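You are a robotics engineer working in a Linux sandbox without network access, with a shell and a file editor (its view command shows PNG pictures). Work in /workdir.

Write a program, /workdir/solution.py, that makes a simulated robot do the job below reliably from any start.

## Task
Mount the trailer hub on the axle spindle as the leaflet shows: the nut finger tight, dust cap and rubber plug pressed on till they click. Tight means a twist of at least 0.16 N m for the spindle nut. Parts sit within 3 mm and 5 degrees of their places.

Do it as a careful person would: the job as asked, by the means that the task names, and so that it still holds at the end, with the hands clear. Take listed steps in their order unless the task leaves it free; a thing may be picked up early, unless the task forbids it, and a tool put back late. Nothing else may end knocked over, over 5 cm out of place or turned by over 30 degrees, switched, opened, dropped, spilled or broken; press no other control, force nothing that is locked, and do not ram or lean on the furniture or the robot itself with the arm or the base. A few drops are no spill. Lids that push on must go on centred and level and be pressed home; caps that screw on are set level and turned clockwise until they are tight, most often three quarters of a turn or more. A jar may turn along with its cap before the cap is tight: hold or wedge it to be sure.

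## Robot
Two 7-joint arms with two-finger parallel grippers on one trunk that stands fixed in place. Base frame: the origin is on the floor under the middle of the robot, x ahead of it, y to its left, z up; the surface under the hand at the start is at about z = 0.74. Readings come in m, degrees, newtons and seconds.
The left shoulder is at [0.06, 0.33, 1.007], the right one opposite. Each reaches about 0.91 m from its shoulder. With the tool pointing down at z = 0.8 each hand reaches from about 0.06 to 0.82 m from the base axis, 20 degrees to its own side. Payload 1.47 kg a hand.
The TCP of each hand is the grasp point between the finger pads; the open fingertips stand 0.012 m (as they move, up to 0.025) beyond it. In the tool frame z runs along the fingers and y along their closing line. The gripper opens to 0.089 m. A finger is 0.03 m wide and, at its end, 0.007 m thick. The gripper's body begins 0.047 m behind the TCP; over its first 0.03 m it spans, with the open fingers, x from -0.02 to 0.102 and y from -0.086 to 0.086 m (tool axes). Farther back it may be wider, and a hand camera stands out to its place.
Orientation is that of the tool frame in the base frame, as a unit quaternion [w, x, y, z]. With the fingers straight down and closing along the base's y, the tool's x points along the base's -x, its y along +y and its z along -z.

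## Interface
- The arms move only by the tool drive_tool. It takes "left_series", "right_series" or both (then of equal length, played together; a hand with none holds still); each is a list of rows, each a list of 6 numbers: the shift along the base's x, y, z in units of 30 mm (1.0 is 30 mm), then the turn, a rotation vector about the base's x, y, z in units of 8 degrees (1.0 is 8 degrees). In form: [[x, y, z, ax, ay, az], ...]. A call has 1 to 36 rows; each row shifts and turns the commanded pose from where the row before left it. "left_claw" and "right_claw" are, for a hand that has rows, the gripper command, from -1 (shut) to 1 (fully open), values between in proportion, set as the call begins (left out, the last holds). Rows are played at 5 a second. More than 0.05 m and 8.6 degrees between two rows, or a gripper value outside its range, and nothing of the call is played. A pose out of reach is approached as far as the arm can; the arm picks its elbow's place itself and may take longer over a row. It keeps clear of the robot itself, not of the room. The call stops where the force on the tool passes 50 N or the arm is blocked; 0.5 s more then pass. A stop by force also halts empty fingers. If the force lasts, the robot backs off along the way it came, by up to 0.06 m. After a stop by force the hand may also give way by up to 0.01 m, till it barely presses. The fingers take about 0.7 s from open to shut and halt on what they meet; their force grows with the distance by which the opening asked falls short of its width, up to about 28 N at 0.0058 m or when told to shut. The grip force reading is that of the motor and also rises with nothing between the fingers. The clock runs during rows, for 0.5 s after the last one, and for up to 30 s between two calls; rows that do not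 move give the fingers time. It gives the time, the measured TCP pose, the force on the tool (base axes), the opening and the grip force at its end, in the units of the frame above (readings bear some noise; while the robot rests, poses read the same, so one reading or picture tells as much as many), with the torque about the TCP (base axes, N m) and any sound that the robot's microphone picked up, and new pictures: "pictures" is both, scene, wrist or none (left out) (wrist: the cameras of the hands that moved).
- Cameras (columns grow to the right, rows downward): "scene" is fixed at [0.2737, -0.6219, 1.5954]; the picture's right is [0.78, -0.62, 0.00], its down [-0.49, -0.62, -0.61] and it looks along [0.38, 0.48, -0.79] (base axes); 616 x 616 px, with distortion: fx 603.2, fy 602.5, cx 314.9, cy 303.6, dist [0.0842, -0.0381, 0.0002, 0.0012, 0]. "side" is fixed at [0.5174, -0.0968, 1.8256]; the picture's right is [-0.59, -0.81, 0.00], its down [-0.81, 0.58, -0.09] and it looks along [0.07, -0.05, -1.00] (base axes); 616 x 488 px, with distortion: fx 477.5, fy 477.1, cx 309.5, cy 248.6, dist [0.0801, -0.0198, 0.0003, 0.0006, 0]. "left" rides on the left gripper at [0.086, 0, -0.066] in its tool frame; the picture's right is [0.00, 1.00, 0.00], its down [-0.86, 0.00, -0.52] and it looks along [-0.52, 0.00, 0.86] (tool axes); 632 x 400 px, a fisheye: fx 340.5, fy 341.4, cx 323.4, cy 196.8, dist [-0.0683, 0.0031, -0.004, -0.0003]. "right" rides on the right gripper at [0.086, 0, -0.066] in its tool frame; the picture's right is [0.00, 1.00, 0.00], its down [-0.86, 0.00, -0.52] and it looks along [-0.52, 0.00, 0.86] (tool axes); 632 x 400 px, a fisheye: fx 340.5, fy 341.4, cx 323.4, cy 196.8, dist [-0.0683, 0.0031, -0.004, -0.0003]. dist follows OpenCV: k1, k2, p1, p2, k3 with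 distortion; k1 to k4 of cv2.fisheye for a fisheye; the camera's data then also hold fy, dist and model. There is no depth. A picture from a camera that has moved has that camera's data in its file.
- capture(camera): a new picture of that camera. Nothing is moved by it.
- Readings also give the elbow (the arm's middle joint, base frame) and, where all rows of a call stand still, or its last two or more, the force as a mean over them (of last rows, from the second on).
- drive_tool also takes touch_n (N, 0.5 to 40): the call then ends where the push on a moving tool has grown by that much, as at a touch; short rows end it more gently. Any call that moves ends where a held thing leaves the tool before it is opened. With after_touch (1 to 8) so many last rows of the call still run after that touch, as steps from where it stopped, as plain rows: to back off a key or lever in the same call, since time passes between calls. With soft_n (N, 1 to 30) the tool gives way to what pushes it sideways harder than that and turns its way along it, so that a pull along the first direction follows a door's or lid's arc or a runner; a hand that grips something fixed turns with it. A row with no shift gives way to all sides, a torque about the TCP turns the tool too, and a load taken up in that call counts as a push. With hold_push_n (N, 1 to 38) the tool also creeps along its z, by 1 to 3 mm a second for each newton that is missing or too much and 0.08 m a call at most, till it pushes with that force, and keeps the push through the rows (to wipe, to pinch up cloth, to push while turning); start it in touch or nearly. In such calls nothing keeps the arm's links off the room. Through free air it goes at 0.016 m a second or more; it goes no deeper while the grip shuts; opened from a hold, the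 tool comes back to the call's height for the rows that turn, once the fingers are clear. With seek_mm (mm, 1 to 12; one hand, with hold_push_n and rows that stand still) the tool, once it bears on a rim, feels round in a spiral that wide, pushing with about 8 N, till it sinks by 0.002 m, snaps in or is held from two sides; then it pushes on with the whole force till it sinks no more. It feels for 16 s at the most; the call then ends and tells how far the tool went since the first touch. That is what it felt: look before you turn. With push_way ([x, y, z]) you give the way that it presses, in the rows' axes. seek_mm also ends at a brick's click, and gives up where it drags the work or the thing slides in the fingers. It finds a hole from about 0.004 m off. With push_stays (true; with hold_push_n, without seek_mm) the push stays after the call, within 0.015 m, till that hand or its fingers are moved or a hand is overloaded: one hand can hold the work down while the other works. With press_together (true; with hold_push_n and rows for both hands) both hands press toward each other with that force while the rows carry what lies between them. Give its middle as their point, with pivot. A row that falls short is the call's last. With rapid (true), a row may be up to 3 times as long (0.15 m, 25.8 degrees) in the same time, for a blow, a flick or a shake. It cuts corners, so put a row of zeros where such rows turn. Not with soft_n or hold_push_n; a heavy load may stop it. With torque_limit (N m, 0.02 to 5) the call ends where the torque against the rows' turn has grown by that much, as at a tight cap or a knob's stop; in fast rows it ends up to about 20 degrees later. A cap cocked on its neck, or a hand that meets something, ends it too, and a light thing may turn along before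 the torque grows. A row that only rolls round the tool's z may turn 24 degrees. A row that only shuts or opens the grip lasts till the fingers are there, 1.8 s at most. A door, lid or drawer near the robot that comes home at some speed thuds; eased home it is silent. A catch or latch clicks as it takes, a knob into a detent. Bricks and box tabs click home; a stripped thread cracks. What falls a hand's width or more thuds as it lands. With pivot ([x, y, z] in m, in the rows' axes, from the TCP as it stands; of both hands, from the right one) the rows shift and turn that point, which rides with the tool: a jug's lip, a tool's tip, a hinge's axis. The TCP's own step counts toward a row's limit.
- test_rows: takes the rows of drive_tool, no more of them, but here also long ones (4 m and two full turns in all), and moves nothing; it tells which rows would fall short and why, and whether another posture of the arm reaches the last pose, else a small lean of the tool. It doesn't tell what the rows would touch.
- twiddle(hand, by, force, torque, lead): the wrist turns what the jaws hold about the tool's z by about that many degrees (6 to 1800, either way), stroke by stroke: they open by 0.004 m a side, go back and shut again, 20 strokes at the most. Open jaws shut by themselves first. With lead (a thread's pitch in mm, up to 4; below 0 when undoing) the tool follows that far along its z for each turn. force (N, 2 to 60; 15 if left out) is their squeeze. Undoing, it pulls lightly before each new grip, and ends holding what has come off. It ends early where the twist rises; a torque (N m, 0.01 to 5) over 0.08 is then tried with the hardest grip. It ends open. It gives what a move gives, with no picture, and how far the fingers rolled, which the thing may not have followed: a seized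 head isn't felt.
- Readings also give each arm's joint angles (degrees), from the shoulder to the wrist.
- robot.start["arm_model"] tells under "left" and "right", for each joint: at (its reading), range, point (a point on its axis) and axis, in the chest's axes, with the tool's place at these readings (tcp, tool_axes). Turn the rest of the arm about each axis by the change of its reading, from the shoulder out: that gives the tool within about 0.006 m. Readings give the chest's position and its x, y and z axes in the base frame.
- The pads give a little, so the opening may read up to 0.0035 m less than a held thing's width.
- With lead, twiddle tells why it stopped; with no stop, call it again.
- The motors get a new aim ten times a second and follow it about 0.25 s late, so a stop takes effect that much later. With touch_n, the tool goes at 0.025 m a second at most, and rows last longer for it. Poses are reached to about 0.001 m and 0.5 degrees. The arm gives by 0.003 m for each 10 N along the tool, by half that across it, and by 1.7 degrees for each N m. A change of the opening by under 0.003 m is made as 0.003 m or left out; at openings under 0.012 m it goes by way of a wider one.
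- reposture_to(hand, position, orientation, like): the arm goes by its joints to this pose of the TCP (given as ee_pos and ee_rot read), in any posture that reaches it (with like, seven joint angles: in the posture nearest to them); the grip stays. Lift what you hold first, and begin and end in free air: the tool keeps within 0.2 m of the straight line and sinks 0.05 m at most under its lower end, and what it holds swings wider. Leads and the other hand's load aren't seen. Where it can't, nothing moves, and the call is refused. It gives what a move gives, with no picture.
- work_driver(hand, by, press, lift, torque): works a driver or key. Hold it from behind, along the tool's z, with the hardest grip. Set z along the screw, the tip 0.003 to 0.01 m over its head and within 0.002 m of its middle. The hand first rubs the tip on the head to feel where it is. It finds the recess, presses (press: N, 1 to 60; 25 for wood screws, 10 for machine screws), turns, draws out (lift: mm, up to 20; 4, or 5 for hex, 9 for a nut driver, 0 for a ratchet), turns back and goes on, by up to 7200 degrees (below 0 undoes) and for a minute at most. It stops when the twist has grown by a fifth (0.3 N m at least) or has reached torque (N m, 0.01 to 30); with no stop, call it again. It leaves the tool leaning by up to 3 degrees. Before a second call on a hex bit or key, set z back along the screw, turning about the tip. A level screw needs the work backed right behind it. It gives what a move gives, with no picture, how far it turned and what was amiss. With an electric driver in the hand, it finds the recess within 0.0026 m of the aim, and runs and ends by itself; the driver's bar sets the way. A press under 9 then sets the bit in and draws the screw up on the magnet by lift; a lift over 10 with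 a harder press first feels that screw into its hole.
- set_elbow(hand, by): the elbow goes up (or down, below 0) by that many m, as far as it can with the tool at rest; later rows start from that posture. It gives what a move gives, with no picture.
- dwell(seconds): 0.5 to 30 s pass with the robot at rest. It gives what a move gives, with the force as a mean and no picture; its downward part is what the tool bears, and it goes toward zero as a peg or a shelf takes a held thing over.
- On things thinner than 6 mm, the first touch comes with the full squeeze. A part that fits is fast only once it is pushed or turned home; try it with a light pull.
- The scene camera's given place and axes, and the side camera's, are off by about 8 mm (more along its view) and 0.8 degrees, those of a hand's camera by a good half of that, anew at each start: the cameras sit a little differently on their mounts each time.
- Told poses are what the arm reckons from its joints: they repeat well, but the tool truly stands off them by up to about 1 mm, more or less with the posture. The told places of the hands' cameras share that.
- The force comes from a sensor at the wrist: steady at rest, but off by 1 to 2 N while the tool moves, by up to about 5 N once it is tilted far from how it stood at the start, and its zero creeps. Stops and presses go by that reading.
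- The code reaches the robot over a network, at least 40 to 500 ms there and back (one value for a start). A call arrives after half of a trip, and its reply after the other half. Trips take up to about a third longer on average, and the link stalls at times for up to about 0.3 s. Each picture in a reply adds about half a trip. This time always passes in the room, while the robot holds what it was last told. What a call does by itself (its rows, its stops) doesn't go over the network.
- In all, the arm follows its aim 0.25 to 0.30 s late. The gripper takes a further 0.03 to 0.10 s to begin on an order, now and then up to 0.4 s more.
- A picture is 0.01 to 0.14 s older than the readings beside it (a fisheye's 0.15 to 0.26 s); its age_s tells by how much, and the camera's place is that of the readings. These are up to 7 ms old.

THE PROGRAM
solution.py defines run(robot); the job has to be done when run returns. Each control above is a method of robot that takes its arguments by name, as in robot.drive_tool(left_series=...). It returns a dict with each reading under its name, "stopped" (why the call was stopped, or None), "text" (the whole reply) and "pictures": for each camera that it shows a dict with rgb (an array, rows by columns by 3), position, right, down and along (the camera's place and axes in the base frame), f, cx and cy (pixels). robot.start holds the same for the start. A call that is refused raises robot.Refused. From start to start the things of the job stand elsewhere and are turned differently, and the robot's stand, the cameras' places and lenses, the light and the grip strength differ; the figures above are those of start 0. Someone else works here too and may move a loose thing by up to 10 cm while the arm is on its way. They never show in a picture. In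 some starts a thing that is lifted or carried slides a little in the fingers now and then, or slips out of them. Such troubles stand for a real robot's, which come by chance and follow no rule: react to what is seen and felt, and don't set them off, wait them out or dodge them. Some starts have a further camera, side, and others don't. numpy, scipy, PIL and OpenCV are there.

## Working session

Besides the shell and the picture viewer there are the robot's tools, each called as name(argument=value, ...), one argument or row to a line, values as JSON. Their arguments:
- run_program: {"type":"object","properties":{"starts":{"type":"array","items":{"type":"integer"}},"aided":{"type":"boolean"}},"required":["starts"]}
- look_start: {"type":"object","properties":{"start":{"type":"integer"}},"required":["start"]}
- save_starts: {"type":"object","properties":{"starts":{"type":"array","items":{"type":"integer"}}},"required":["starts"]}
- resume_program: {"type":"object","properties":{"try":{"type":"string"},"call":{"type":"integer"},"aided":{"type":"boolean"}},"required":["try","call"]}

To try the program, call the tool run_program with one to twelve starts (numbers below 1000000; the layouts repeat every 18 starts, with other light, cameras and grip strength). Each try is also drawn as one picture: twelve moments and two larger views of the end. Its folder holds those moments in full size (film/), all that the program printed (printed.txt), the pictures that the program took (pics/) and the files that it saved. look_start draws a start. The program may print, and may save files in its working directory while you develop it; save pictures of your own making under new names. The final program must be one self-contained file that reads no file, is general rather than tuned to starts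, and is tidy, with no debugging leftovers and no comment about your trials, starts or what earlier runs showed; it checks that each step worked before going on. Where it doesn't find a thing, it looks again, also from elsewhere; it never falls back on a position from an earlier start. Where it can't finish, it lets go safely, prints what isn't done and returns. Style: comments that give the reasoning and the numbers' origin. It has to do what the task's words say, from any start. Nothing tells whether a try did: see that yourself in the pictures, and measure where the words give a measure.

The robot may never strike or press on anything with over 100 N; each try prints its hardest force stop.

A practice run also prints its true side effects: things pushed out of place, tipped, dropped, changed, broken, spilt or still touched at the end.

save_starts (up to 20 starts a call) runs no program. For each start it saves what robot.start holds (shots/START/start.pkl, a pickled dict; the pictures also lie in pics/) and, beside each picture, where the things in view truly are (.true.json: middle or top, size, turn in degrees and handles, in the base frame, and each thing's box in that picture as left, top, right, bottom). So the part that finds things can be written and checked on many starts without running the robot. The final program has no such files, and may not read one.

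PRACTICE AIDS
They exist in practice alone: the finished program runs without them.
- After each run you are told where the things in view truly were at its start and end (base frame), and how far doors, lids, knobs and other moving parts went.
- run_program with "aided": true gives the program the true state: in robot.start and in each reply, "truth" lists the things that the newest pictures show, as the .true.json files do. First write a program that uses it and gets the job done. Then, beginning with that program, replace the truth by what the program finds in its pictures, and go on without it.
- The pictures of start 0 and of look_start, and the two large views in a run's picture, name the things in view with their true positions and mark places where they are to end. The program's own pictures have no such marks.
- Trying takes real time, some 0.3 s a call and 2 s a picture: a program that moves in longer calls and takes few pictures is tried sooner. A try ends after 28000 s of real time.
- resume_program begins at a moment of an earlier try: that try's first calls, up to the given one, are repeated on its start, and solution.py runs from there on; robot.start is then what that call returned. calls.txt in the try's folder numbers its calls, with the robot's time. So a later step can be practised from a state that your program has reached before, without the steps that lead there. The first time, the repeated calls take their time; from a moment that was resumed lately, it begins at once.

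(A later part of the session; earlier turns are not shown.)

```bash
cd /workdir; cat src/a_head.py src/b_vision.py
```

```text
"""Mounts a trailer hub on its spindle, part by part as the leaflet shows.

Both hands' cameras sweep the table, calibrate themselves on its grain and find the spindle
and the parts by their round edges. Each part is looked at again just before it is taken, in
the fingers, and on the spindle. A part that was moved or has slipped is sought anew, and
drawn out of a corner or turned over if need be.

Lengths are in mm and angles in degrees, in the base frame unless said otherwise.
A pose of the tool is (x, y, z, yaw, pitch): yaw is the way the hand's camera faces and
pitch leans the fingers that way; at pitch 0 they point straight down.
"""
from copy import copy
from dataclasses import dataclass, replace
from functools import cache, partial
from itertools import chain, product
from typing import NamedTuple

import cv2
import numpy as np
from scipy.optimize import least_squares
from scipy.spatial.transform import Rotation

# Tints are log(red/green) and log(green/blue) less those of the table's wood in the
# same picture, which takes out the light's colour and the camera's cast.
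GREY, ORANGE, YELLOW, RED = (-0.16, -0.28), (0.35, 0.0), (0.01, 0.43), (0.44, -0.21)


class Edge(NamedTuple):
    """A round edge of a part. Black rubber shows only its outline: where its wall faces the
    camera, the edge is seen at the wall's foot, `wall` lower (below 0 for the wall of a bore)."""
    radius: float
    height: float
    wall: float = 0.0


@dataclass(frozen=True)
class Part:
    """A round part. The sizes are measured on the parts; heights count from its underside."""
    name: str
    height: float
    radius: float
    seat: float     # height of its underside above the table once it is mounted
    width: float    # the gripper's reading when it holds the part
    squeeze: float  # the opening asked for: the full force for steel, about 11 N for rubber
    bite: float     # height of the fingertips on the part
    edges: tuple    # by which it is seen from above
    band: float     # radius at which it is plain and has its tint, at the first edge's height
    tint: tuple = GREY

    def bold_edges(self):
        """The edges that are true circles: the nut's outline is a hexagon."""
        return self.edges[:1] if self is NUT else self.edges

    def rim(self):
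        """The heights between which it has its full radius."""
        return (34, 42) if self.name == HUB.name else (0, self.height)

    def solid(self):
        """Points 1.5 mm apart that fill it."""
        xy, z = cells((0, 0), int(self.radius / 0.75) + 1, 1.5).reshape(-1, 2), np.arange(0, self.height + 0.1, 1.5)
        outer = np.where((z >= self.rim()[0]) & (z <= self.rim()[1]), self.radius, BARREL_RADIUS)
        bore = 0 if self.name == PLUG.name else min(self.edges).radius
        spot, layer = np.nonzero((apart(xy, (0, 0))[:, None] < outer) & (apart(xy, (0, 0))[:, None] > bore))
        return at_height(xy[spot], z[layer])


SEAL = Part("grease seal", 8, 28, 45, 56, 28, 0, (Edge(22.0, 7.5), Edge(28.2, 7.5)), 25.3, ORANGE)
LARGE = Part("large bearing", 16, 27, 54, 52.6, 45, 1, (Edge(15.4, 16), Edge(22.6, 16)), 19)
HUB = Part("hub", 77, 64, 46, 54.5, 45, 45, (Edge(64, 40), Edge(22.8, 77)), 57)
SMALL = Part("small bearing", 15, 22.5, 108, 43.2, 36, 4, (Edge(10.5, 15), Edge(21.7, 15)), 16)
WASHER = Part("washer", 3, 19, 123, 38.2, 31, -5, (Edge(9.0, 3), Edge(19.0, 3)), 14)
NUT = Part("nut", 15, 15.6, 126.5, 27, 20, 4, (Edge(9.1, 15), Edge(14.3, 15)), 11.5)
RETAINER = Part("nut retainer", 11, 18.5, 132.5, 36.7, 31, 1, (Edge(9.1, 11), Edge(18.6, 11)), 14, YELLOW)
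CAP = Part("dust cap", 41, 28.5, 117, 56.5, 53, 18, (Edge(10.4, 41), Edge(26.7, 41)), 18)
PLUG = Part("rubber plug", 13, 16, 155, 31.3, 28, 2.5, (Edge(16, 11.5, 7.5),), 10)
PARTS = (SEAL, LARGE, HUB, SMALL, WASHER, NUT, RETAINER, CAP, PLUG)  # the leaflet's order

# A part that falls may land upside down. The seal, the washer and the nut are the same on both sides.
UPSIDE_DOWN = {
    LARGE: replace(LARGE, bite=4, edges=(Edge(15.4, 16), Edge(25, 16)), band=20),
    HUB: replace(HUB, width=67.5, squeeze=57, edges=(Edge(64, 42), Edge(18.5, 54))),
    SMALL: replace(SMALL, bite=1, edges=(Edge(10.5, 15), Edge(17.5, 15)), band=14),
    RETAINER: replace(RETAINER, edges=(Edge(9.3, 1), Edge(16, 11)), band=12.5, tint=(0.05, 0.5)),
    CAP: replace(CAP, edges=(Edge(28.3, 41), Edge(10.4, 1.5))),
    PLUG: replace(PLUG, edges=(Edge(16, 9.5, 7.5),)),
}

# Further sizes, measured on the things likewise; tops are heights above what each stands on.
PLUG_STEM_RADIUS = 10.2
SPINDLE_TOP, SPINDLE_TIP = 149.3, Edge(8, 149)  # as it is felt, and as it is seen
PLATE_TOP, PLATE_HALF = 8, 70
REST_TOP, RIDGE_HALF = 21, (29, 7.5)  # the washer lies on the ridge of a wooden rest
REST_BASE, REST_HALF = 12, (35, 39.5)
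FLANGE_TOP, BARREL_RADIUS = 45, 30
STUD_TOP, STUD_CIRCLE = 65, 49  # the hub's four wheel studs
LEAFLET_HALF, LEAFLET_TOP, LEAFLET_LEAN = 205, 280, np.radians(29)

UP = np.array([0.0, 0.0, 1.0])
STEEP = 40  # a part that leans further is beyond the fingers' pitch, and has to be toppled first

# Where parts are sought: all of the table top that the two hands reach (middle, half sides).
AREA = (np.array([570.0, 0.0]), (380, 780))


class Trouble(Exception):
    """A step did not work."""


def heading(angle):
    """The unit vectors, in the table's plane, at these angles."""
    return np.stack([np.cos(np.radians(angle)), np.sin(np.radians(angle))], -1)


def at_height(xy, z):
    """Points with these x and y at a height."""
    xy = np.asarray(xy, float)[..., :2]
    return np.concatenate([xy, np.broadcast_to(z, xy.shape[:-1])[..., None]], -1)


def apart(a, b):
    """Distance in the table's plane."""
    return np.linalg.norm(np.asarray(a)[..., :2] - np.asarray(b)[..., :2], axis=-1)


def tilt(axis):
    """How far an axis leans from the upright."""
    return np.degrees(np.arccos(min(axis[2], 1)))


def downhill(axis):
    """The heading toward which an axis leans."""
    return np.degrees(np.arctan2(axis[1], axis[0]))


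def leaning(angle, toward):
    """The axis that leans by an angle toward a heading."""
    return at_height(np.sin(np.radians(angle)) * heading(toward), np.cos(np.radians(angle)))


def lean_of(axis):
    """The least turn that brings the upright onto an axis."""
    return Rotation.from_quat([*np.cross(UP, axis), 1 + axis[2]])


# ---------------------------------------------------------------- the hand's shape

def tool_axes(yaw, pitch):
    """The tool frame in the base frame."""
    return Rotation.from_euler("ZY", [yaw, 180 - pitch], degrees=True)


def fingertip(opening):
    """How far the tips stand beyond the TCP: 12 mm when open, more as their 55 mm links swing in."""
    return np.sqrt(55 ** 2 - (opening / 2 - 9) ** 2) - 30


def hand_blocks(opening):
    """Blocks of points (tool frame) that fill the hand; the first four are the fingers.

    The sizes are the task's where it gives them, and else as the cameras show the hand.
    """
    y, z = opening / 2, fingertip(opening)
    boxes = [((-15, 15), (y, y + 7), (z - 11, z)),           # fingertip
             ((-15, 15), (y, y + 14), (z - 50, z - 11)),     # finger
             ((-9, 9), (y, y + 28), (-45, z - 42)),          # link
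             ((-9, 9), (20, y + 45), (-70, -42)),            # knuckle
             ((-28, 28), (0, 52), (-77, -47)),               # palm
             ((-38, 38), (0, 52), (-120, -77)),              # body
             ((-60, -38), (0, 18), (-120, -82)),             # box at the back
             ((38, 110), (0, 14), (-100, -63)),              # camera on its bracket
             ((-48, 48), (0, 48), (-170, -120))]             # wrist
    blocks = []
    for box in boxes:
        step = 11 if blocks else 5.5  # the fingertips go closest to things
        sides = [np.linspace(low, high, int((high - low) / step) + 2) for low, high in box]
        points = np.stack(np.meshgrid(*sides), -1).reshape(-1, 3)
        blocks += [points, points * (1, -1, 1)]
    return blocks


# ---------------------------------------------------------------- seeing

class View:
    """One picture of a hand's fisheye camera."""

    def __init__(self, picture, mount):
        self.rgb = np.ascontiguousarray(picture["rgb"])
        self.focal = np.array([picture["f"], picture["fy"]])
        self.middle = np.array([picture["cx"], picture["cy"]])
        self.dist = np.array(picture["dist"], float)
        self.told_place = 1000 * np.array(picture["position"])
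        self.told_axes = Rotation.from_matrix([picture[k] for k in ("right", "down", "along")]).as_matrix()
        self.correct(mount)
        # Wood is the one large warm surface, and the yardstick for all colours. The bounds
        # on its tint are wide enough for any light.
        tone = np.log(self.rgb.astype(np.float32) + 8)
        warm = tints(tone)
        wood = (abs(warm[..., 0] - 0.2) < 0.18) & (abs(warm[..., 1] - 0.47) < 0.33) & (self.rgb[..., 1] > 50)
        self.tone = tone - np.median(tone[wood if wood.sum() > 2000 else tone[..., 0] > 0], 0)
        rows, columns = np.indices(wood.shape)  # the lens shows a disc of about 1 rad
        self.valid = (np.hypot(columns - self.middle[0], rows - self.middle[1]) < self.focal[0]).astype(np.float32)
        self.valid[:3] = self.valid[-3:] = self.valid[:, :3] = self.valid[:, -3:] = 0

    def correct(self, mount):
        """Apply how far the camera sits off its told place (shift and turn, in its own axes)."""
        self.place = self.told_place + mount[:3] @ self.told_axes
        self.axes = Rotation.from_rotvec(-mount[3:6], degrees=True).as_matrix() @ self.told_axes

    def squared(self, axis, pivot):
        """The view as it would be if all were turned about a pivot till that axis stood upright."""
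        view, turn = copy(self), lean_of(axis).as_matrix()
        view.place, view.axes = pivot + (self.place - pivot) @ turn, self.axes @ turn
        return view

    def hide(self, points):
        """Leave out the part of the picture that a body with these points covers."""
        outline = cv2.convexHull(self.project(points).astype(np.int32))
        cv2.fillPoly(self.valid, [outline], 0)
        cv2.polylines(self.valid, [outline], True, 0, 7)

    def project(self, points):
        """The pixels of points, by OpenCV's fisheye model."""
        q = (points - self.place) @ self.axes.T
        r = np.hypot(q[..., 0], q[..., 1]) + 1e-9
        t = np.minimum(np.arctan2(r, q[..., 2]), 1.4)  # the lens model folds back beyond 80 degrees
        bent = t * np.polyval(np.r_[self.dist[::-1], 1], t * t)
        return self.middle + self.focal * q[..., :2] * (bent / r)[..., None]

    def bearings(self, pixels):
        """The rays of pixels, in the camera's axes."""
        flat = ((pixels - self.middle) / self.focal).reshape(-1, 1, 2)
        return at_height(cv2.fisheye.undistortPoints(flat, np.eye(3), self.dist)[:, 0], 1.0)

    def on_plane(self, bearings, z):
        """Where rays meet a level plane."""
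        rays = bearings @ self.axes
        return self.place + rays * ((z - self.place[2]) / rays[:, 2:])

    def sample(self, image, points):
        return cv2.remap(image, self.project(points).astype(np.float32), None, cv2.INTER_CUBIC)


def tints(tone):
    return tone[..., :2] - tone[..., 1:]


def is_wood(tone, darkest=-0.7):
    """The grain and stains stay within 0.17 of the wood's tint, and over half of its brightness."""
    return (np.linalg.norm(tints(tone), axis=-1) < 0.17) & (tone.mean(-1) > darkest)


def cells(centre, counts, size):
    """The x, y of the cells of a map around a centre."""
    sides = [size * (np.arange(n) - (n - 1) / 2) for n in np.broadcast_to(counts, 2)]
    return np.asarray(centre)[:2] + np.stack(np.meshgrid(*sides), -1)


def contrast(values, inside, around):
    """For each cell of a map, the mean under one mask less that under another."""
    return cv2.filter2D(values, -1, inside / inside.sum() - around / around.sum(), borderType=cv2.BORDER_CONSTANT)


def calibrate(views, table):
    """How the camera truly sits on the hand, and the table's height, from the wood's grain.

    A speck of grain must fall on the same spot of the table in all views. These differ
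    in place, yaw and pitch, which fixes all six figures of the mount.
    """
    sift, specks = cv2.SIFT_create(1500, contrastThreshold=0.008), []
    for view in views:
        xy = cells(view.on_plane(np.array([[0, -0.1, 1]]), table)[0], 750, 0.8)
        plane = at_height(xy, table)
        wood = is_wood(view.sample(view.tone, plane)) & (view.sample(view.valid, plane) > 0.5)
        grey = cv2.cvtColor(view.sample(view.rgb, plane), cv2.COLOR_RGB2GRAY)
        found, looks = sift.detectAndCompute(grey, cv2.erode(wood.astype(np.uint8), np.ones((13, 13))))
        if len(found) > 10:
            specks.append((view, at_height(xy[0, 0] + 0.8 * cv2.KeyPoint_convert(found), table), looks))
    pairs = []
    for i, (one, here, looks) in enumerate(specks):
        for other, there, others in specks[:i]:
            a, b = np.array([(m.queryIdx, m.trainIdx) for m, n in cv2.BFMatcher().knnMatch(looks, others, k=2)
                             if m.distance < 0.75 * n.distance], int).reshape(-1, 2).T
            near = apart(here[a], there[b]) < 40  # further than an ill-seated camera could shift a speck
            if near.sum() > 5:
                pairs.append((one, other, one.bearings(one.project(here[a[near]])), other.project(there[b[near]])))
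    if len(pairs) < 2 * len(views):
        raise Trouble("too little of the table's grain is seen to calibrate a hand's camera")

    def misfit(guess):
        for view in views:
            view.correct(guess)
        return np.concatenate([(other.project(one.on_plane(rays, guess[6])) - pixels).ravel()
                               for one, other, rays, pixels in pairs])

    guess = np.r_[np.zeros(6), table]
    for loss, pixels in (("soft_l1", 2.0), ("cauchy", 0.6)):
        guess = least_squares(misfit, guess, loss=loss, f_scale=pixels, x_scale="jac", max_nfev=40).x
    if np.median(abs(misfit(guess))) > 1.5:
        raise Trouble("the views of a hand's camera do not agree")
    return guess[:6], guess[6]


class Plan:
    """Views blended into a map of one level plane. Only what lies at its height comes out sharp."""

    def __init__(self, views, centre, half, z, size=1.0, even=False):
        counts = np.ceil(np.broadcast_to(half, 2) / size / 4).astype(int)
        self.size, self.xy = size, cells(centre, 8 * counts, size)
        coarse = at_height(cells(centre, counts, 8 * size), z)
        tone, edge, total = 0, 0, 1e-12
        for view in views:
            # Near and steep views count most, unless all are to count evenly.
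            # Projection is smooth: every 8th cell is enough.
            distance = np.linalg.norm(coarse - view.place, axis=-1)
            merit = (max(view.place[2] - z, 0) ** 4 / distance ** 6) ** (0.15 if even else 1)
            pixels, merit = (cv2.resize(a.astype(np.float32), None, fx=8, fy=8) for a in (view.project(coarse), merit))
            weight = merit * cv2.remap(view.valid, pixels, None, cv2.INTER_NEAREST)
            seen = cv2.remap(view.tone, pixels, None, cv2.INTER_LINEAR)
            dx, dy = (cv2.Sobel(seen, -1, *way, scale=0.125 / size) for way in ((1, 0), (0, 1)))
            xx, yy, xy = (cv2.transform(a, np.ones((1, 3))) for a in (dx * dx, dy * dy, dx * dy))
            # Edges as doubled angles, so that dark-on-light equals light-on-dark; their
            # strength levels off at 8 % a mm, about twice that of the wood's grain.
            edge = edge + (xx - yy + 2j * xy) * (weight / (xx + yy + 0.08 ** 2))
            tone, total = tone + seen * weight[..., None], total + weight
        self.tone, self.seen = (tone / total[..., None]).astype(np.float32), total > 1e-9
        self.edge = (edge / total).astype(np.complex64)

    def ring(self, radius):
        """The weights of a ring of cells, and each cell's angle."""
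        offsets = cells((0, 0), 2 * int(radius / self.size) + 7, self.size)
        weights = np.exp(-0.5 * ((apart(offsets, (0, 0)) - radius) / (0.6 * self.size)) ** 2)
        return weights / weights.sum(), np.arctan2(offsets[..., 1], offsets[..., 0])

    def ring_mean(self, values, radius):
        return cv2.filter2D(values, -1, self.ring(radius)[0])

    def ring_edge(self, radius):
        """For each cell, how much of a circle round it is an edge (0 to 1)."""
        weights, angle = self.ring(radius)
        return (cv2.filter2D(self.edge.real.copy(), -1, weights * np.cos(2 * angle))
                + cv2.filter2D(self.edge.imag.copy(), -1, weights * np.sin(2 * angle)))

    def best(self, score):
        """The highest score and where it is."""
        cell = np.unravel_index(np.argmax(score), score.shape)
        return float(score[cell]), self.xy[cell]

    def at(self, values, xy):
        column, row = np.moveaxis(np.rint((xy - self.xy[0, 0]) / self.size).astype(int), -1, 0)
        return values[row.clip(0, len(values) - 1), column.clip(0, values.shape[1] - 1)]

    def near(self, values, xy):
        return values[apart(self.xy, xy) < 1.5].max()

    def sides(self, centre, yaws, distance, along):
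        """For each yaw, how much of a straight side is an edge; it faces that way, so far from the centre."""
        xy = centre[:2] + distance * heading(yaws)[..., None, :] + along[:, None] * heading(yaws + 90)[..., None, :]
        return (self.at(self.edge, xy).mean(-1) * np.exp(-2j * np.radians(yaws))).real


def likeness(part, plan_at):
    """For each cell, how well the part fits there: about 0.7 for the part itself.

    plan_at(height) gives the plan at that height on the part.
    """
    edges = [plan_at(edge.height).ring_edge(edge.radius) for edge in part.edges]
    plan, outermost = plan_at(part.edges[0].height), max(part.edges).radius
    tone = plan.ring_mean(plan.tone, part.band)
    mottle = np.sqrt(np.maximum(plan.ring_mean(plan.tone ** 2, part.band) - tone ** 2, 0).mean(-1))
    score = (np.min(edges, 0) + np.mean(edges, 0)) / 2 - 0.4 * mottle
    score -= 2 * np.maximum(np.linalg.norm(tints(tone) - part.tint, axis=-1) - 0.06, 0)
    if outermost - part.band > 4:  # a narrower ring is all edge in a blurred picture
        score -= np.maximum(plan.ring_edge(part.band), 0)
    if part.name == PLUG.name:  # it has few edges to tell it by, but it is black
        score -= np.maximum(tone.mean(-1) + 0.55, 0)
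    return np.where(plan.ring_mean(plan.seen.astype(np.float32), outermost) > 0.7, score, -1)


def polygon_yaw(views, centre, z, corners, across):
    """The way one side of a regular polygon faces."""
    yaws = np.arange(0, 360 / corners)
    half_side = across / 2 * np.tan(np.pi / corners)
    fit = Plan(views, centre, across, z, across / 80).sides(
        centre, yaws[:, None] + np.arange(0, 360, 360 / corners), across / 2, np.linspace(-0.9, 0.9, 25) * half_side)
    return np.degrees(np.angle(np.sum(fit.mean(1) * np.exp(1j * np.radians(yaws * corners))))) / corners


def yaw_of(part, views, place):
    """The way a flat of the nut faces, a stud of the hub stands, or the rest's ridge runs."""
    if part is NUT:
        return polygon_yaw(views, place, place[2] + part.height, 6, part.width)
    if part is HUB:  # bright studs on a dark flange
        plan, yaws = Plan(views, place, 64, place[2] + STUD_TOP - 3), np.arange(0, 360, 2)
        bright = plan.at(plan.tone.mean(-1), place[:2] + STUD_CIRCLE * heading(yaws))
        return np.degrees(np.angle(np.sum(bright * np.exp(4j * np.radians(yaws))))) / 4
    if part is WASHER:
        plan, yaws = Plan(views, place, 64, place[2] - REST_TOP + REST_BASE), np.arange(0, 180, 2)
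        along = np.linspace(-32, 32, 33)
        return float(yaws[np.argmax(sum(plan.sides(place, yaws + 90 * k, REST_HALF[k % 2], along) for k in range(4)))])
    return 0.0


@dataclass
class Fit:
    """Where a part's edges were found."""
    place: np.ndarray
    axis: np.ndarray
    share: float  # of the points on the edges, those that were seen where they belong
    size: float = 1.0  # how large the edges seem, against their true radii


def trace(views, place, edges, axis=UP, sink=0.05, lean=0.05, blur=1.0, reach=6):
    """Refine a place and axis to a fraction of a pixel from the edges round them.

    They may be off by `reach` sideways, by about `sink` in height and `lean` degrees in
    tilt. Blur shifts an edge evenly all round, so the radii may be off by about `blur`.
    """
    views = [view.squared(axis, place) for view in views]
    plans = [Plan(views, place, max(edges).radius + reach + 3, place[2] + edge.height, 0.5) for edge in edges]
    score = sum(plan.ring_edge(edge.radius) for plan, edge in zip(plans, edges))
    start = plans[0].best(score - 9.0 * (apart(plans[0].xy, place) > reach))[1]
    guess = first = np.r_[start, place[2], 0, 0, [edge.radius for edge in edges]]
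    doubt = np.r_[9, 9, sink, lean, lean, [blur] * len(edges)]
    spokes, offsets = heading(np.arange(0, 360, 6)), np.arange(-2.4, 2.5, 0.1)

    def frame(x):
        return Rotation.from_rotvec([x[3], x[4], 0], degrees=True).as_matrix()

    def misfit(x):
        gaps = []
        for view, rays, heights, k in marks:
            eye, rays = (view.place - x[:3]) @ frame(x), rays @ view.axes @ frame(x)
            gaps.append(apart(eye + rays * ((heights - eye[2]) / rays[:, 2])[:, None], (0, 0)) - x[5 + k])
        return np.concatenate([0.5 * (x - first) / doubt, *gaps])

    for _ in range(3):
        marks = []
        for view in views:
            for k, edge in enumerate(edges):
                facing = edge.wall * (spokes @ (view.place - guess[:3])[:2] - edge.radius) > 0
                heights = edge.height - abs(edge.wall) * facing
                band = at_height((guess[5 + k] + offsets)[:, None, None] * spokes, heights)
                points = guess[:3] + band @ frame(guess).T
                strip = cv2.GaussianBlur(view.sample(view.rgb.astype(np.float32), points), (1, 0), 0.1, sigmaY=2.5)
                slope = np.linalg.norm(np.gradient(strip, 0.1, axis=0), axis=-1)
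                step = np.argmax(slope * np.cos(offsets / 2.2)[:, None], 0), np.arange(len(spokes))
                sure = (slope[step] > 6) & (abs(offsets[step[0]]) < 2) & (view.sample(view.valid, points)[step] > 0.5)
                if sure.any():
                    marks.append((view, view.bearings(view.project(points[step][sure])), heights[sure], k))
        fit = least_squares(misfit, guess, loss=lambda z: robust(z, len(first)), f_scale=0.25)
        guess = fit.x
    share = np.sum(abs(fit.fun[len(first):]) < 0.5) / (len(views) * len(edges) * len(spokes))
    return Fit(place + lean_of(axis).apply(guess[:3] - place), lean_of(axis).apply(frame(guess)[:, 2]), share,
               guess[5:].sum() / first[5:].sum())


def robust(squares, plain):
    """Cauchy's loss with its derivatives, but plain squares for the first few residuals."""
    loss = np.array([np.log1p(squares), 1 / (1 + squares), -1 / (1 + squares) ** 2])
    loss[:, :plain] = squares[:plain], np.ones(plain), np.zeros(plain)
    return loss


def place_in_hand(view, shape, gripped):
    """The fit of a held part, which may have slid down from where it was gripped.

    One view can hardly tell lower from nearer. Two cues do, each good to about 1 mm:
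    how large the part seems, and how far along the line of sight it is under the grip.
    """
    edges = shape.bold_edges()
    fit = max((trace([view], gripped - slide * UP, edges, blur=0.5, reach=2.5) for slide in range(0, 13, 4)),
              key=lambda fit: fit.share - apart(fit.place, gripped) / 20)
    eye = view.place - UP * np.mean([edge.height for edge in edges])
    sight = fit.place - eye
    along = (1 / fit.size + apart(gripped, eye) / apart(fit.place, eye)) / 2
    if gripped[2] - (eye + along * sight)[2] < 1.5:  # no more than the cues' doubt
        along = (gripped[2] - eye[2]) / sight[2]
    return trace([view], eye + along * sight, edges, blur=0.5, reach=2.5)


def pose_on_spindle(part, views, foot):
    """How like the part is what sits in its place on the spindle, or up to 12 mm higher, and its fit."""
    found = []
    for z in part.seat + np.arange(0, 13, 4):
        edges = part.edges[part is NUT:]  # the spindle fills the nut's bore
        fit = trace(views, foot + z * UP, edges, sink=2, lean=3, blur=0.3, reach=4)
        squared = [view.squared(fit.axis, fit.place) for view in views] if tilt(fit.axis) > 4 else views
        plan_at = cache(lambda height: Plan(squared, fit.place, part.radius + 8, fit.place[2] + height))
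        found.append((plan_at(0).near(likeness(part, plan_at), fit.place), fit))
    return max(found, key=lambda entry: entry[0] + entry[1].share)


def pose_of(part, views, spot):
    """How a fallen part lies near a spot on what bears it: its shape that way up and its fit, or None.

    Either side may be up, and it may lean any way; each such pose is tried, 12 degrees and 4 mm apart.
    """
    shapes, found = {part, UPSIDE_DOWN.get(part, part)}, {}
    for angle, count in ((0, 1), (12, 6), (24, 11), (36, 15), (48, 18)):
        for axis in (leaning(angle, toward) for toward in np.arange(count) * 360 / count):
            # Where its underside would be if its middle were over the spot and its lower edge on the ground.
            raised = min(part.radius, BARREL_RADIUS) * np.hypot(*axis[:2])
            base = at_height(spot - part.height / 2 * axis, spot[2] + raised)
            squared = [view.squared(axis, base) for view in views]
            plan_at = cache(lambda height: Plan(squared, base, part.radius + 26, base[2] + height, even=True))
            for shape, z in product(shapes, range(0, 21, 4)):
                score, plan = likeness(shape, lambda height: plan_at(z + height)), plan_at(z + shape.edges[0].height)
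                score, xy = plan.best(score - 9.0 * (apart(plan.xy, base) > 22))
                if score > found.get((shape, angle), [0.25])[0]:  # what is not this part scores 0.2 at most
                    found[shape, angle] = score, base + lean_of(axis).apply(at_height(xy, base[2] + z) - base), axis
    fits = [(shape, trace(views, place, shape.bold_edges(), axis, sink=2, lean=6, blur=0.3, reach=2), score)
            for (shape, _), (score, place, axis) in found.items()]
    note("pose", part.name, spot, [(s is part, round(c, 2), f.place, round(tilt(f.axis)), round(float(f.share), 2)) for s, f, c in sorted(fits, key=lambda f: -f[1].share - f[2])[:3]])
    if max([fit.share for _, fit, _ in fits], default=0) < 0.4:
        return None
    shape, fit, _ = max(fits, key=lambda entry: entry[1].share + entry[2])
    if part is PLUG:  # its outline is the same either way up, but the stem shows
        plan = Plan([view.squared(fit.axis, fit.place) for view in views], fit.place, 16,
                    fit.place[2] + shape.edges[0].height + 3.5, 0.5)
        stem = plan.near(plan.ring_edge(PLUG_STEM_RADIUS), fit.place)
        note("stem", stem)
        true = UPSIDE_DOWN[part] if stem > 0.2 else part  # about 0.4 with the stem up, and under 0.1 without
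        fit.place, shape = fit.place + (shape.edges[0].height - true.edges[0].height) * fit.axis, true
    return shape, fit
```

```bash
cd /workdir; cat src/c_arm.py src/d_bench.py
```

```text
# ---------------------------------------------------------------- moving

class Arm:
    """One arm with its gripper and camera. Every move starts from the measured pose."""

    FULL_OPENING = 88.9
    WRIST_REACH = 644  # shoulder to wrist is 649 mm with the elbow straight
    TURNS = (40, 320)  # yaw from the arm's own bearing that the last joint's 175 degrees allow

    def __init__(self, robot, name):
        self.robot, self.name, self.side = robot, name, 1 if name == "left" else -1
        start = robot.start
        first_joint = start["arm_model"][name]["point"][0] @ np.array(start["chest axes"])
        self.shoulder = 1000 * (start["chest position"] + first_joint)
        self.mount = np.zeros(6)
        self.spindle = None  # the spindle's foot in this arm's own reckoning, if it reaches there
        self.clicked = False  # whether a snap has been heard since the last part was finished
        self.read(start)

    def read(self, reply):
        """Take over the readings of a reply."""
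        place = 1000 * np.array(reply[self.name + "_ee_pos"])
        self.axes = Rotation.from_quat(np.roll(reply[self.name + "_ee_rot"], -1))
        _, across, along = self.axes.as_matrix().T
        # Yaws a full turn apart are not the same to the last joint, so its angle picks the one.
        self.joints = reply[self.name + "_joint angles"]
        about = self.yaw_for(place, 180 + self.joints[6])
        yaw = about + (np.degrees(np.arctan2(-across[0], across[1])) - about + 180) % 360 - 180
        self.pose = np.r_[place, yaw, np.degrees(np.arctan2(along[:2] @ heading(yaw), -along[2]))]
        self.opening = 1000 * reply[self.name + "_grip_width"]
        self.grip_force = reply[self.name + "_grasp_force"]
        self.force = np.array(reply[self.name + "_contact_force"])
        self.clicked |= "snap" in (reply.get("heard") or "")

    def point(self, offset):
        """Where a point of the tool frame is now."""
        return self.pose[:3] + self.axes.apply(offset)

    def offset_of(self, point):
        return self.axes.inv().apply(point - self.pose[:3])

    def yaw_for(self, place, turn):
        """The yaw that is `turn` from the arm's bearing to a place; at 180 the last joint is centred."""
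        x, y = place[:2] - self.shoulder[:2]
        return np.degrees(np.arctan2(y, x)) + self.side * turn

    def turn_for(self, place, yaw):
        return (self.side * (yaw - self.yaw_for(place, 0))) % 360

    def spare_reach(self, pose):
        """The wrist lies 247 mm behind the TCP and 76 mm to the shoulder's side of the tool."""
        along = tool_axes(*pose[3:]).apply((0, 0, 1))
        back = self.shoulder - (pose[:3] - 247 * along)
        sideways = back - (back @ along) * along
        return self.WRIST_REACH - np.linalg.norm(back - 76 * sideways / np.linalg.norm(sideways))

    def within_reach(self, pose):
        """The pose, drawn toward the shoulder as far as need be."""
        pose = np.array(pose, float)
        while self.spare_reach(pose) < 0:
            pose[:2] -= 3 * heading(self.yaw_for(pose, 0))
        return pose

    def call(self, control, **arguments):
        """Use one of the robot's controls; returns why it was stopped, if it was."""
        try:
            reply = getattr(self.robot, control)(**arguments)
        except self.robot.Refused as refusal:
            raise Trouble(f"the {self.name} arm refuses: {refusal}") from refusal
        self.read(reply)
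        if "left the tool" in (reply["stopped"] or ""):
            raise Trouble(f"a part slipped out of the {self.name} hand")
        return reply["stopped"]

    def play(self, rows, opening=None, **options):
        """Play rows of (shift, rotation vector). Only a stop that the options ask for is no trouble."""
        arguments = {self.name + "_series": (np.array(rows, float) / (30, 30, 30, 8, 8, 8)).tolist()}
        if opening is not None:
            arguments[self.name + "_claw"] = 2 * min(opening / self.FULL_OPENING, 1) - 1
        stop = self.call("drive_tool", **arguments, **options)
        if stop and not options:
            raise Trouble(f"the {self.name} arm was {stop}")
        return stop

    def move(self, goal, opening=None, slower=1):
        """Go in a straight line through free air. A slower move also starts and stops softly."""
        goal = np.array(goal, float)
        for _ in range(6 * slower):
            gap = goal - self.pose
            # Rows of 40 mm and 7.5 degrees keep under the robot's limits of 50 and 8.6.
            needed = int(max(slower * np.linalg.norm(gap[:3]) / 40, min(slower, 2) * np.hypot(*gap[3:]) / 7.5)) + slower
            count = min(needed, 34)  # a call has 36 rows at the most
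            shares = np.linspace(0, 1, count + 1)
            path = self.pose + np.outer(np.sin(shares * np.pi / 2) ** 2 if slower > 1 else shares, gap * count / needed)
            for k in range(1, count):  # a turn on the way may swing the wrist out of reach
                path[k] = self.within_reach(path[k])
            axes = [self.axes] + [tool_axes(*pose[3:]) for pose in path[1:]]
            turns = [(b * a.inv()).as_rotvec(degrees=True) for a, b in zip(axes, axes[1:])]
            self.play(np.r_[np.c_[np.diff(path[:, :3], axis=0), turns], np.zeros((2, 6))], opening)
            if np.abs(goal - self.pose).max() < 2:
                return
        raise Trouble(f"the {self.name} arm does not get to where it should")

    def twist(self):
        """How far the first joint has drifted from facing the hand."""
        return abs(self.joints[0] + self.side * self.yaw_for(self.pose, 0))

    def untwist(self, joints):
        """Take the posture nearest to these angles, with the tool where it is."""
        self.call("reposture_to", hand=self.name, position=(self.pose[:3] / 1000).tolist(),
                  orientation=np.roll(self.axes.as_quat(), 1).tolist(), like=list(joints))

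    def glide(self, place, axes):
        """Go slowly to any place and axes, by the shortest turn."""
        way = np.r_[place - self.pose[:3], (axes * self.axes.inv()).as_rotvec(degrees=True)]
        self.play([way / 28] * 28 + [np.zeros(6)] * 2)
        if np.linalg.norm(place - self.pose[:3]) > 8:
            raise Trouble(f"the {self.name} arm does not get to where it should")

    def settle(self, goal, offset=(0, 0, 0)):
        """Bring a point of the tool down onto a place, to within some tenths of a mm.

        The joints move in steps, which scatter the tool by about 0.3 mm. So the aim
        is put right by the mean of four readings on the way.
        """
        for k, z in enumerate(np.linspace(self.point(offset)[2], goal[2], 5)[1:], 1):
            shift = (at_height(goal, z) - self.point(offset)) / (k, k, 1)
            count = int(np.linalg.norm(shift) / 15) + 1
            self.play([np.r_[shift / count, 0, 0, 0]] * count)

    def rise(self, z):
        """Go straight up to at least this height."""
        if self.pose[2] < z - 2:
            self.move(self.within_reach(np.r_[self.pose[:2], z, self.pose[3:]]), slower=2)

    def lower(self, depth, slow=0, touch=5):
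        """Go straight down so far, or to a touch; says whether something was touched.

        The last `slow` mm go at 1 mm a row: at 3, the stiff fingertips would knock with 50 N.
        """
        for way, stride in ((depth - slow, 3), (min(depth, slow), 1)):
            count = min(int(way / stride) + 1, 36)
            if way > 0 and self.play([[0, 0, -way / count, 0, 0, 0]] * count, touch_n=touch):
                return True
        return False

    def grip(self, opening):
        self.play(np.zeros((2, 6)), opening)

    def holds(self):
        """Empty fingers read up to 2 N, and the gentlest grip here 10."""
        return self.grip_force > 4

    def look(self):
        """A view of the hand's camera, less its own fingers."""
        view = View(self.robot.capture(camera=self.name)["pictures"][self.name], self.mount)
        for block in hand_blocks(self.opening)[:6]:
            view.hide(self.point(block))
        return view


@dataclass
class Hold:
    """How a part sits in a hand, or is to."""
    arm: Arm
    part: Part
    shape: Part         # the part as it is seen and gripped: itself, or upside down
    offset: np.ndarray  # the middle of its underside, in the tool frame
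    pitch: float        # the tool's pitch at which the part is level
    bite: float         # height of the fingertips on the part
    room: float = 18    # the fingers come down this much wider than the part
    yaw: float = 0.0    # the tool's yaw less the part's
    neat: bool = True   # fit for mounting; any other hold only serves to bring the part into the open

    def place(self):
        return self.arm.point(self.offset)

    def move(self, goal):
        """The hub's 17 N are close to what a weak grip bears, so it must not be jolted at all."""
        self.arm.move(goal, slower=4 if self.part is HUB else 2)

    def gape(self):
        return self.shape.width + self.room

    def pose_for(self, place, yaw, axis=UP):
        """The pose that has the part at a place, as near to that axis as the tool's pitch can bring it."""
        pitch = self.pitch - np.degrees(np.arctan2(axis[:2] @ heading(yaw), axis[2]))
        return np.r_[place - tool_axes(yaw, pitch).apply(self.offset), yaw, pitch]

    def over(self, pose, z):
        """The pose above another at which the part and the fingertips are no lower than z."""
        under = tool_axes(*pose[3:]).apply(self.offset)[2] + min(self.bite, 0)
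        return np.r_[pose[:2], z - under + self.shape.radius * abs(np.sin(np.radians(pose[4] - self.pitch))), pose[3:]]

    def body(self):
        """Points (tool frame) that fill the hand and outline the part."""
        rim = self.shape.radius * heading(np.arange(0, 360, 15))
        return np.concatenate([*hand_blocks(self.shape.width),
                               self.offset + tool_axes(0, self.pitch).inv().apply(at_height(rim, 0))])

    def check(self):
        """Make sure that the part is between the fingers."""
        if not self.arm.holds():
            raise Trouble(f"the {self.part.name} is not in the hand")

    def measure(self):
        """See where the part is in the fingers now."""
        self.check()
        if self.part is SEAL:  # squeezed, it is no longer round; its bore is wide enough to do without
            return
        arm = self.arm
        fit = place_in_hand(arm.look(), self.shape, self.place())
        note("held", self.part.name, arm.opening, arm.grip_force, arm.offset_of(fit.place) - self.offset, fit.share, "err", _err(self.part, fit.place, arm))
        if fit.share < 0.25:
            raise Trouble(f"the {self.part.name} does not sit well in the hand")
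        self.offset = arm.offset_of(fit.place)


# ---------------------------------------------------------------- what stands where

@dataclass
class Lying:
    """How a loose part lies."""
    place: np.ndarray  # the middle of its underside
    yaw: float         # see yaw_of
    shape: Part        # the part itself, or upside down
    axis: np.ndarray   # UP itself if it lies flat

    def point(self, xy, height):
        """Where a point is that would be there, seen from the underside's middle, if the part lay flat."""
        return self.place + lean_of(self.axis).apply(at_height(xy, height))

    def drum(self, xy, height, radius):
        """The block round a disc of the part."""
        middle = self.point(xy, height)
        return block(middle, middle[2] + radius * np.hypot(*self.axis[:2]), radius)

    def outline(self):
        """Blocks round the part; a hub's studs come first."""
        if self.shape.name != HUB.name:
            return [self.drum((0, 0), height, self.shape.radius) for height in (0, self.shape.height)]
        studs = STUD_CIRCLE * heading(self.yaw + np.arange(0, 360, 90))
        return [*(self.drum(xy, STUD_TOP, 6.5) for xy in studs),
                self.drum((0, 0), FLANGE_TOP, HUB.radius), self.drum((0, 0), HUB.height, BARREL_RADIUS)]

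    def top(self):
        return max(top for _, _, top, *_ in self.outline())


def block(xy, top, radius=0, half=(0, 0), yaw=0):
    """Something that stands on the table: a cylinder, or a box with these half sides."""
    return (*xy[:2], top, radius, *half, yaw)


def beside(points, blocks):
    """How far each point lies outside each block, seen from above."""
    to = points[:, None, :2] - blocks[:, :2]
    along, across = (abs((to * heading(blocks[:, 6] + 90 * k)).sum(-1)) - blocks[:, 4 + k] for k in (0, 1))
    return np.hypot(np.maximum(along, 0), np.maximum(across, 0)) - blocks[:, 3]


class Bench:
    """The table, the spindle and the leaflet, and the parts that still lie loose."""

    SURE = 0.42  # a part scores 0.5 to 0.85 as itself; anything else stays under 0.33

    def __init__(self, views, table):
        self.table, self.loose, self.mounted, self.rest = table, {}, [], None
        self.felt = []  # things that were met but not seen
        self.handled = set()  # once lifted, a part may fall and land any way up
        self.find_spindle(views)
        self.find_leaflet(views)
        plan = Plan(views, *AREA, table, 4.0)
        wood = cv2.erode((is_wood(plan.tone) & plan.seen).astype(np.uint8), np.ones((9, 9)), borderValue=0)
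        self.top = cv2.convexHull(plan.xy[wood > 0].astype(np.float32))
        self.update_all(views)

    def find_spindle(self, views):
        """By the red plate, then its dark middle, then the tip's round edge."""
        plan = Plan(views, *AREA, self.table + PLATE_TOP, 2.0)
        off_red = np.linalg.norm(tints(plan.tone) - RED, axis=-1)
        score, plate = plan.best(-(plan.ring_mean(off_red, 45) + plan.ring_mean(off_red, 62)) / 2)
        if score < -0.25:
            raise Trouble("the spindle's red plate is not to be seen")
        plan = Plan(views, plate, 60, self.table + PLATE_TOP)  # the spindle's foot is the plate's dark middle
        dark = np.linalg.norm(tints(plan.tone) - RED, axis=-1) > 0.25
        plate = plan.best(plan.ring_mean(dark.astype(np.float32), 20) - 1.0 * (apart(plan.xy, plate) > 15))[1]
        plan = Plan(views, plate, 24, self.table + SPINDLE_TOP, 0.5)
        near = apart(plan.xy, plate) < 10
        self.spindle = at_height(plan.best(plan.ring_edge(SPINDLE_TIP.radius) - 1.0 * ~near)[1], self.table)
        self.plate_yaw = polygon_yaw(views, self.spindle, self.table + PLATE_TOP, 4, 2 * PLATE_HALF)

    def find_leaflet(self, views):
        """The leaflet's lower edge: a line of its width with paper behind, and wood before and beside."""
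        plan = Plan(views, *AREA, self.table, 4.0)
        paper = (~is_wood(plan.tone) & plan.seen).astype(np.float32)
        fits = []
        for yaw in range(-45, 46, 2):
            xy = cells((0, 0), 125, 4.0)
            behind, aside = xy @ heading(yaw), abs(xy @ heading(yaw + 90))
            inside = (abs(behind - 12) < 12) & (aside < LEAFLET_HALF)
            around = (abs(behind) < 24) & (aside < LEAFLET_HALF + 40) & ~inside
            score = contrast(paper, inside, around)
            fits.append((*plan.best(score - 1.0 * (plan.xy[..., 0] < self.spindle[0])), yaw))
        self.leaflet = max(fits, key=lambda fit: fit[0])[1:]

    def hide_stack(self, views):
        """Leave the spindle out of the views: it is tall, and hides other ground in each."""
        for view, (x, y, top, radius, *_) in product(views, self.stack()):
            rim = np.array([x, y]) + radius * heading(np.arange(0, 360, 20))
            view.hide(np.r_[at_height(rim, top), at_height(rim, max(top - 60, self.table))])

    def bare(self, view, points, darkest=-0.7):
        """Where a view shows the wood or the plate. Steel mirrors the wood's tint, but darker."""
        tone = view.sample(view.tone, points)
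        red = (np.linalg.norm(tints(tone) - RED, axis=-1) < 0.17) & (apart(points, self.spindle) < 1.5 * PLATE_HALF)
        return red | is_wood(tone, darkest)

    def clutter(self, views):
        """A map of where something lies on the table or the plate: 3 views in 4 see neither wood nor red there."""
        self.hide_stack(views)
        xy, odd, seen = cells(*AREA, 2.0), 0, 0
        for view in views:
            plane = at_height(xy, self.table + 6)
            counts = (view.sample(view.valid, plane) > 0.5) & (apart(xy, view.place) < 450)
            for share in (0.15, 0.3, 0.5, 0.7):  # the leaflet may stand in the line of sight
                sight = plane[counts] + share * (view.place - plane[counts])
                counts[counts] = sight[:, 2] > self.leaflet_height(sight[:, :2], margin=10)
            odd, seen = odd + (counts & ~self.bare(view, plane)), seen + counts
        top = cv2.fillPoly(np.zeros(odd.shape), [np.rint((self.top - xy[0, 0]) / 2).astype(np.int32)], 1)
        return xy, (odd > 0.75 * seen) & (top > 0) & (self.leaflet_height(xy, margin=10) == self.table)

    def unclaimed(self, xy):
        """Which of these spots are clear of all that is known to stand on the table or the plate."""
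        return beside(xy, np.array(self.stack()[:1] + self.bolts() + self.outlines())).min(1) > 3

    def strays(self, views, part):
        """Spots where something lies that is not accounted for, with the share of the part's disc that it fills."""
        xy, odd = self.clutter(views)
        odd = cv2.morphologyEx(odd.astype(np.uint8), cv2.MORPH_OPEN, np.ones((2, 2))) > 0  # the plate's outline
        odd[odd] = self.unclaimed(xy[odd])
        if HUB in self.mounted:  # under its flange the plate is too dark to tell
            odd &= apart(xy, self.spindle) > HUB.radius + 2
        disc = apart(cells((0, 0), 2 * int(part.radius / 2) + 3, 2.0), (0, 0)) < part.radius + 2
        filled = cv2.filter2D(odd.astype(np.float32), -1, disc / disc.sum())
        while filled.max() > 0.015:  # half of what a thin ring on its edge fills
            # Of the discs that it fills about as well, the middle one is centred on it.
            peak = xy[np.unravel_index(filled.argmax(), filled.shape)]
            near = apart(xy, peak) < 2 * part.radius
            note("stray", peak, filled.max())
            yield at_height(xy[near & (filled > 0.9 * filled.max())].mean(0), self.table), filled.max()
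            filled[near] = 0

    def silhouette(self, part, views, spot):
        """Roughly how a fallen part lies near a spot, even if it stands on its edge.

        Each pose is tried by the ground that it would cover in each view: there must be no
        wood or red in that, and nothing else round it.
        """
        xy, body, fits = cells(spot, 2 * int(part.radius + 20) + 1, 2.0), part.solid(), []
        plane = at_height(xy, self.table)
        # Its shadow is to count as ground, however dark.
        grounds = [(0.5 - self.bare(view, plane, -np.inf)) * (view.sample(view.valid, plane) > 0.5) for view in views]
        allowed = apart(xy, spot) < part.radius + 20
        allowed[allowed] = self.unclaimed(xy[allowed])
        for angle, toward, floor in product(range(0, 91, 15), range(0, 360, 12), (0, PLATE_TOP)):
            axis, score = leaning(angle, toward), 0
            points = lean_of(axis).apply(body - part.height / 2 * UP)
            middle = at_height(spot, self.table + floor - points[:, 2].min())
            for view, ground in zip(views, grounds):
                rays, cover = middle + points - view.place, np.zeros_like(ground)
                cast = view.place + rays * ((self.table - view.place[2]) / rays[:, 2:])
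                cover[tuple(np.rint((cast[:, 1::-1] - xy[0, 0, ::-1]) / 2).astype(int).clip(0, len(xy) - 1).T)] = 1
                score += contrast(ground, cover, cv2.dilate(cover, np.ones((7, 7))) - cover)
            cell = np.unravel_index(np.argmax(score * allowed), score.shape)
            # The ground that it covers shifts a little further than the part itself.
            middle[:2] += (xy[cell] - spot[:2]) * (view.place[2] - middle[2]) / (view.place[2] - self.table)
            fits.append(Fit(middle - part.height / 2 * axis, axis, score[cell] / len(views)))
        fit = max(fits, key=lambda fit: fit.share)
        note("silhouette", part.name, fit.place + part.height / 2 * fit.axis, fit.axis, tilt(fit.axis), float(fit.share), "flat", float(max(f.share for f in fits[:180])))
        return fit

    def locate(self, part, views, spot):
        """Find how a fallen part lies on the table or the plate near a spot; says whether it is there."""
        self.hide_stack(views)
        rough = self.silhouette(part, views, spot)
        there = rough.share > 0.42  # a part scores 0.45 to 0.9, stains and shadows under 0.4
        if there:
            spot = at_height(rough.place + part.height / 2 * rough.axis, self.table)
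        pose = pose_of(part, views, spot)
        if there and tilt(rough.axis) > STEEP and (pose is None or pose[1].share < 0.6):
            pose = part, rough
        return self.record(part, views, pose)

    def locate_on_hub(self, part, views):
        """The same on the mounted hub's flange, where its barrel hides each spot from most views, or on the cap."""
        spots = list(self.spindle + at_height(52 * heading(np.arange(0, 360, 45)), HUB.seat + FLANGE_TOP))
        spots += [self.spindle + (0, 0, CAP.seat + CAP.height)] * (CAP in self.mounted)
        poses = (pose_of(part, sorted(views, key=lambda view: apart(view.place, spot))[:2], spot) for spot in spots)
        best = max(filter(None, poses), key=lambda pose: pose[1].share, default=None)
        if not best or best[1].share < 0.6 or best[0] is part and apart(best[1].place, self.spindle) < 4:
            return False  # not there, or in its place already
        return self.record(part, views, best)

    def update_all(self, views):
        """The same as update, wherever the views show something lying."""
        xy, odd = self.clutter(views)
        xy = xy[cv2.erode(odd.astype(np.uint8), np.ones((3, 3))) > 0]
        if len(xy):
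            self.update(views, (xy.max(0) + xy.min(0)) / 2, np.ptp(xy, axis=0) / 2 + 40)

    def update(self, views, centre, half):
        """Look around a centre for the parts that lie flat; returns those that were seen.

        A part that has been handled is only sought where it was left.
        """
        self.hide_stack(views)
        plan_at = cache(lambda z: Plan(views, centre, half, z))
        plan, finds = plan_at(self.table + SEAL.edges[0].height), []
        for part in PARTS[len(self.mounted):]:
            known = self.loose.get(part)
            if known and not plan.at(np.pad(plan.seen[25:-25, 25:-25], 25), known.place[:2]):
                continue  # where it lay is not in view, so there is no ground to think it elsewhere
            if part not in self.handled:
                poses = [(part, self.table + z, True) for z in ((0, REST_TOP) if part is WASHER else (0,))]
            elif known and known.axis is UP:
                poses = [(known.shape, known.place[2], self.lies_at(part, plan.xy))]
            else:
                continue
            for shape, z, where in poses:
                score = np.where(where, likeness(shape, lambda height: plan_at(z + height)), -1)
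                # One ring can pass for another, so the best fit claims its ground first. The hub, whose bore
                # looks like several parts, comes before all, and then the parts that lie where they lay.
                rank = 2 * (part is HUB) + self.lies_at(part, plan.xy)
                finds.append((part, shape, z, score + rank * (score > self.SURE)))
        seen, taken = [], self.leaflet_height(plan.xy) > self.table
        for part, lying in self.loose.items():
            taken |= (lying.axis is not UP) & (apart(plan.xy, lying.place) < part.radius + 10)
        while finds:
            peaks = [plan.best(np.where(taken, -1, score)) for *_, score in finds]
            (score, xy), (part, shape, z, _) = max(zip(peaks, finds), key=lambda entry: entry[0][0])
            if score < self.SURE:
                break
            place = at_height(xy, z)
            note("seen", part.name, shape is part, place, score) if not self.lies_at(part, xy) else 0
            self.loose[part] = Lying(place, yaw_of(part, views, place), shape, UP)
            if z == self.table + REST_TOP:
                self.rest = self.loose[part]
            seen.append(part)
            taken |= apart(plan.xy, place) < part.radius + 10
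            finds = [find for find in finds if find[0] is not part]
        return seen

    def record(self, part, views, pose):
        """Note how a fallen part lies, if it was found. With nothing near to lean on, it does not lean."""
        if pose:
            shape, fit = pose
            gap = beside(fit.place[None], self.obstacles(part)).min() - part.radius
            flat = tilt(fit.axis) < 6 and fit.place[2] < self.table + 2.5 or gap > 3 and tilt(fit.axis) < 20
            place, axis = (at_height(fit.place, self.table), UP) if flat else (fit.place, fit.axis)
            yaw = yaw_of(part, [view.squared(axis, place) for view in views], place)
            self.loose[part] = Lying(place, yaw, shape, axis)
            self.handled.add(part)
        return bool(pose)

    def inside(self, place):
        """How far a place is from the table's edge."""
        return cv2.pointPolygonTest(self.top, tuple(place[:2]), True)

    def lies_at(self, part, xy):
        return part in self.loose and apart(self.loose[part].place, xy) < 8

    def leaflet_height(self, xy, margin=0):
        """The height of the leaflet over a spot; it leans back from its lower edge."""
        edge, yaw = self.leaflet
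        behind, aside = (xy - edge) @ heading(yaw) + margin, abs((xy - edge) @ heading(yaw + 90))
        return self.table + np.clip(behind / np.tan(LEAFLET_LEAN), 0, LEAFLET_TOP) * (aside < LEAFLET_HALF + 20)

    def stack(self, mounted=None):
        """The spindle with what is on it."""
        sizes = [(45, 23), (95, 16), (SPINDLE_TOP, 11)]  # top and radius of each of its steps
        for part in self.mounted if mounted is None else mounted:
            sizes += [(part.seat + FLANGE_TOP, 64), (part.seat + STUD_TOP, 57), (part.seat + part.height, 29)] \
                if part is HUB else [(part.seat + part.height, part.radius)]
        return [block(self.spindle, self.table + top, radius) for top, radius in sizes]

    def bolts(self):
        """The bolt heads in the plate's corners."""
        corners = self.spindle[:2] + 79 * heading(self.plate_yaw + np.arange(45, 360, 90))
        return [block(xy, self.table + 14, 8) for xy in corners]

    def outlines(self, but=None):
        return [drum for part, lying in self.loose.items() if part is not but for drum in lying.outline()]

    def obstacles(self, but=None, mounted=None):
        """All that stands on the table, except the part that is to be taken."""
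        blocks = self.stack(mounted) + self.bolts() + self.felt
        blocks += [block(self.spindle, self.table + PLATE_TOP, 0, (PLATE_HALF, PLATE_HALF), self.plate_yaw)]
        blocks += self.outlines(but) + (self.loose[HUB].outline()[:4] if but is HUB and HUB in self.loose else [])
        if self.rest and self.rest is not self.loose.get(but):
            blocks += [block(self.rest.place, self.table + top, 1, half, self.rest.yaw)
                       for top, half in ((REST_BASE, REST_HALF), (REST_TOP, RIDGE_HALF))]
        return np.array(blocks)

    def clearance(self, points, blocks):
        """The least gap between points and what stands on the table; the way up from them is as free.

        Heights are better known than outlines, so a gap above a thing counts 2.5 mm more.
        """
        low = points[points[:, 2] < blocks[:, 2].max(initial=0) + 20]
        gap = np.maximum(beside(low, blocks), low[:, 2:] - blocks[:, 2] + 2.5).min(initial=20)
        leaflet = self.leaflet_height(points[:, :2], margin=8)
        return np.min(np.sin(LEAFLET_LEAN) * (points[:, 2] - leaflet)[leaflet > self.table], initial=gap)

    def high(self):
        """The height at which whatever moves over the table clears all on it."""
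        return max(top for _, _, top, *_ in self.stack()) + 15

    def low(self):
        """The height that clears the loose things, wherever someone may have pushed them."""
        return max([self.table + REST_TOP] + [lying.top() for lying in self.loose.values()]) + 15
```

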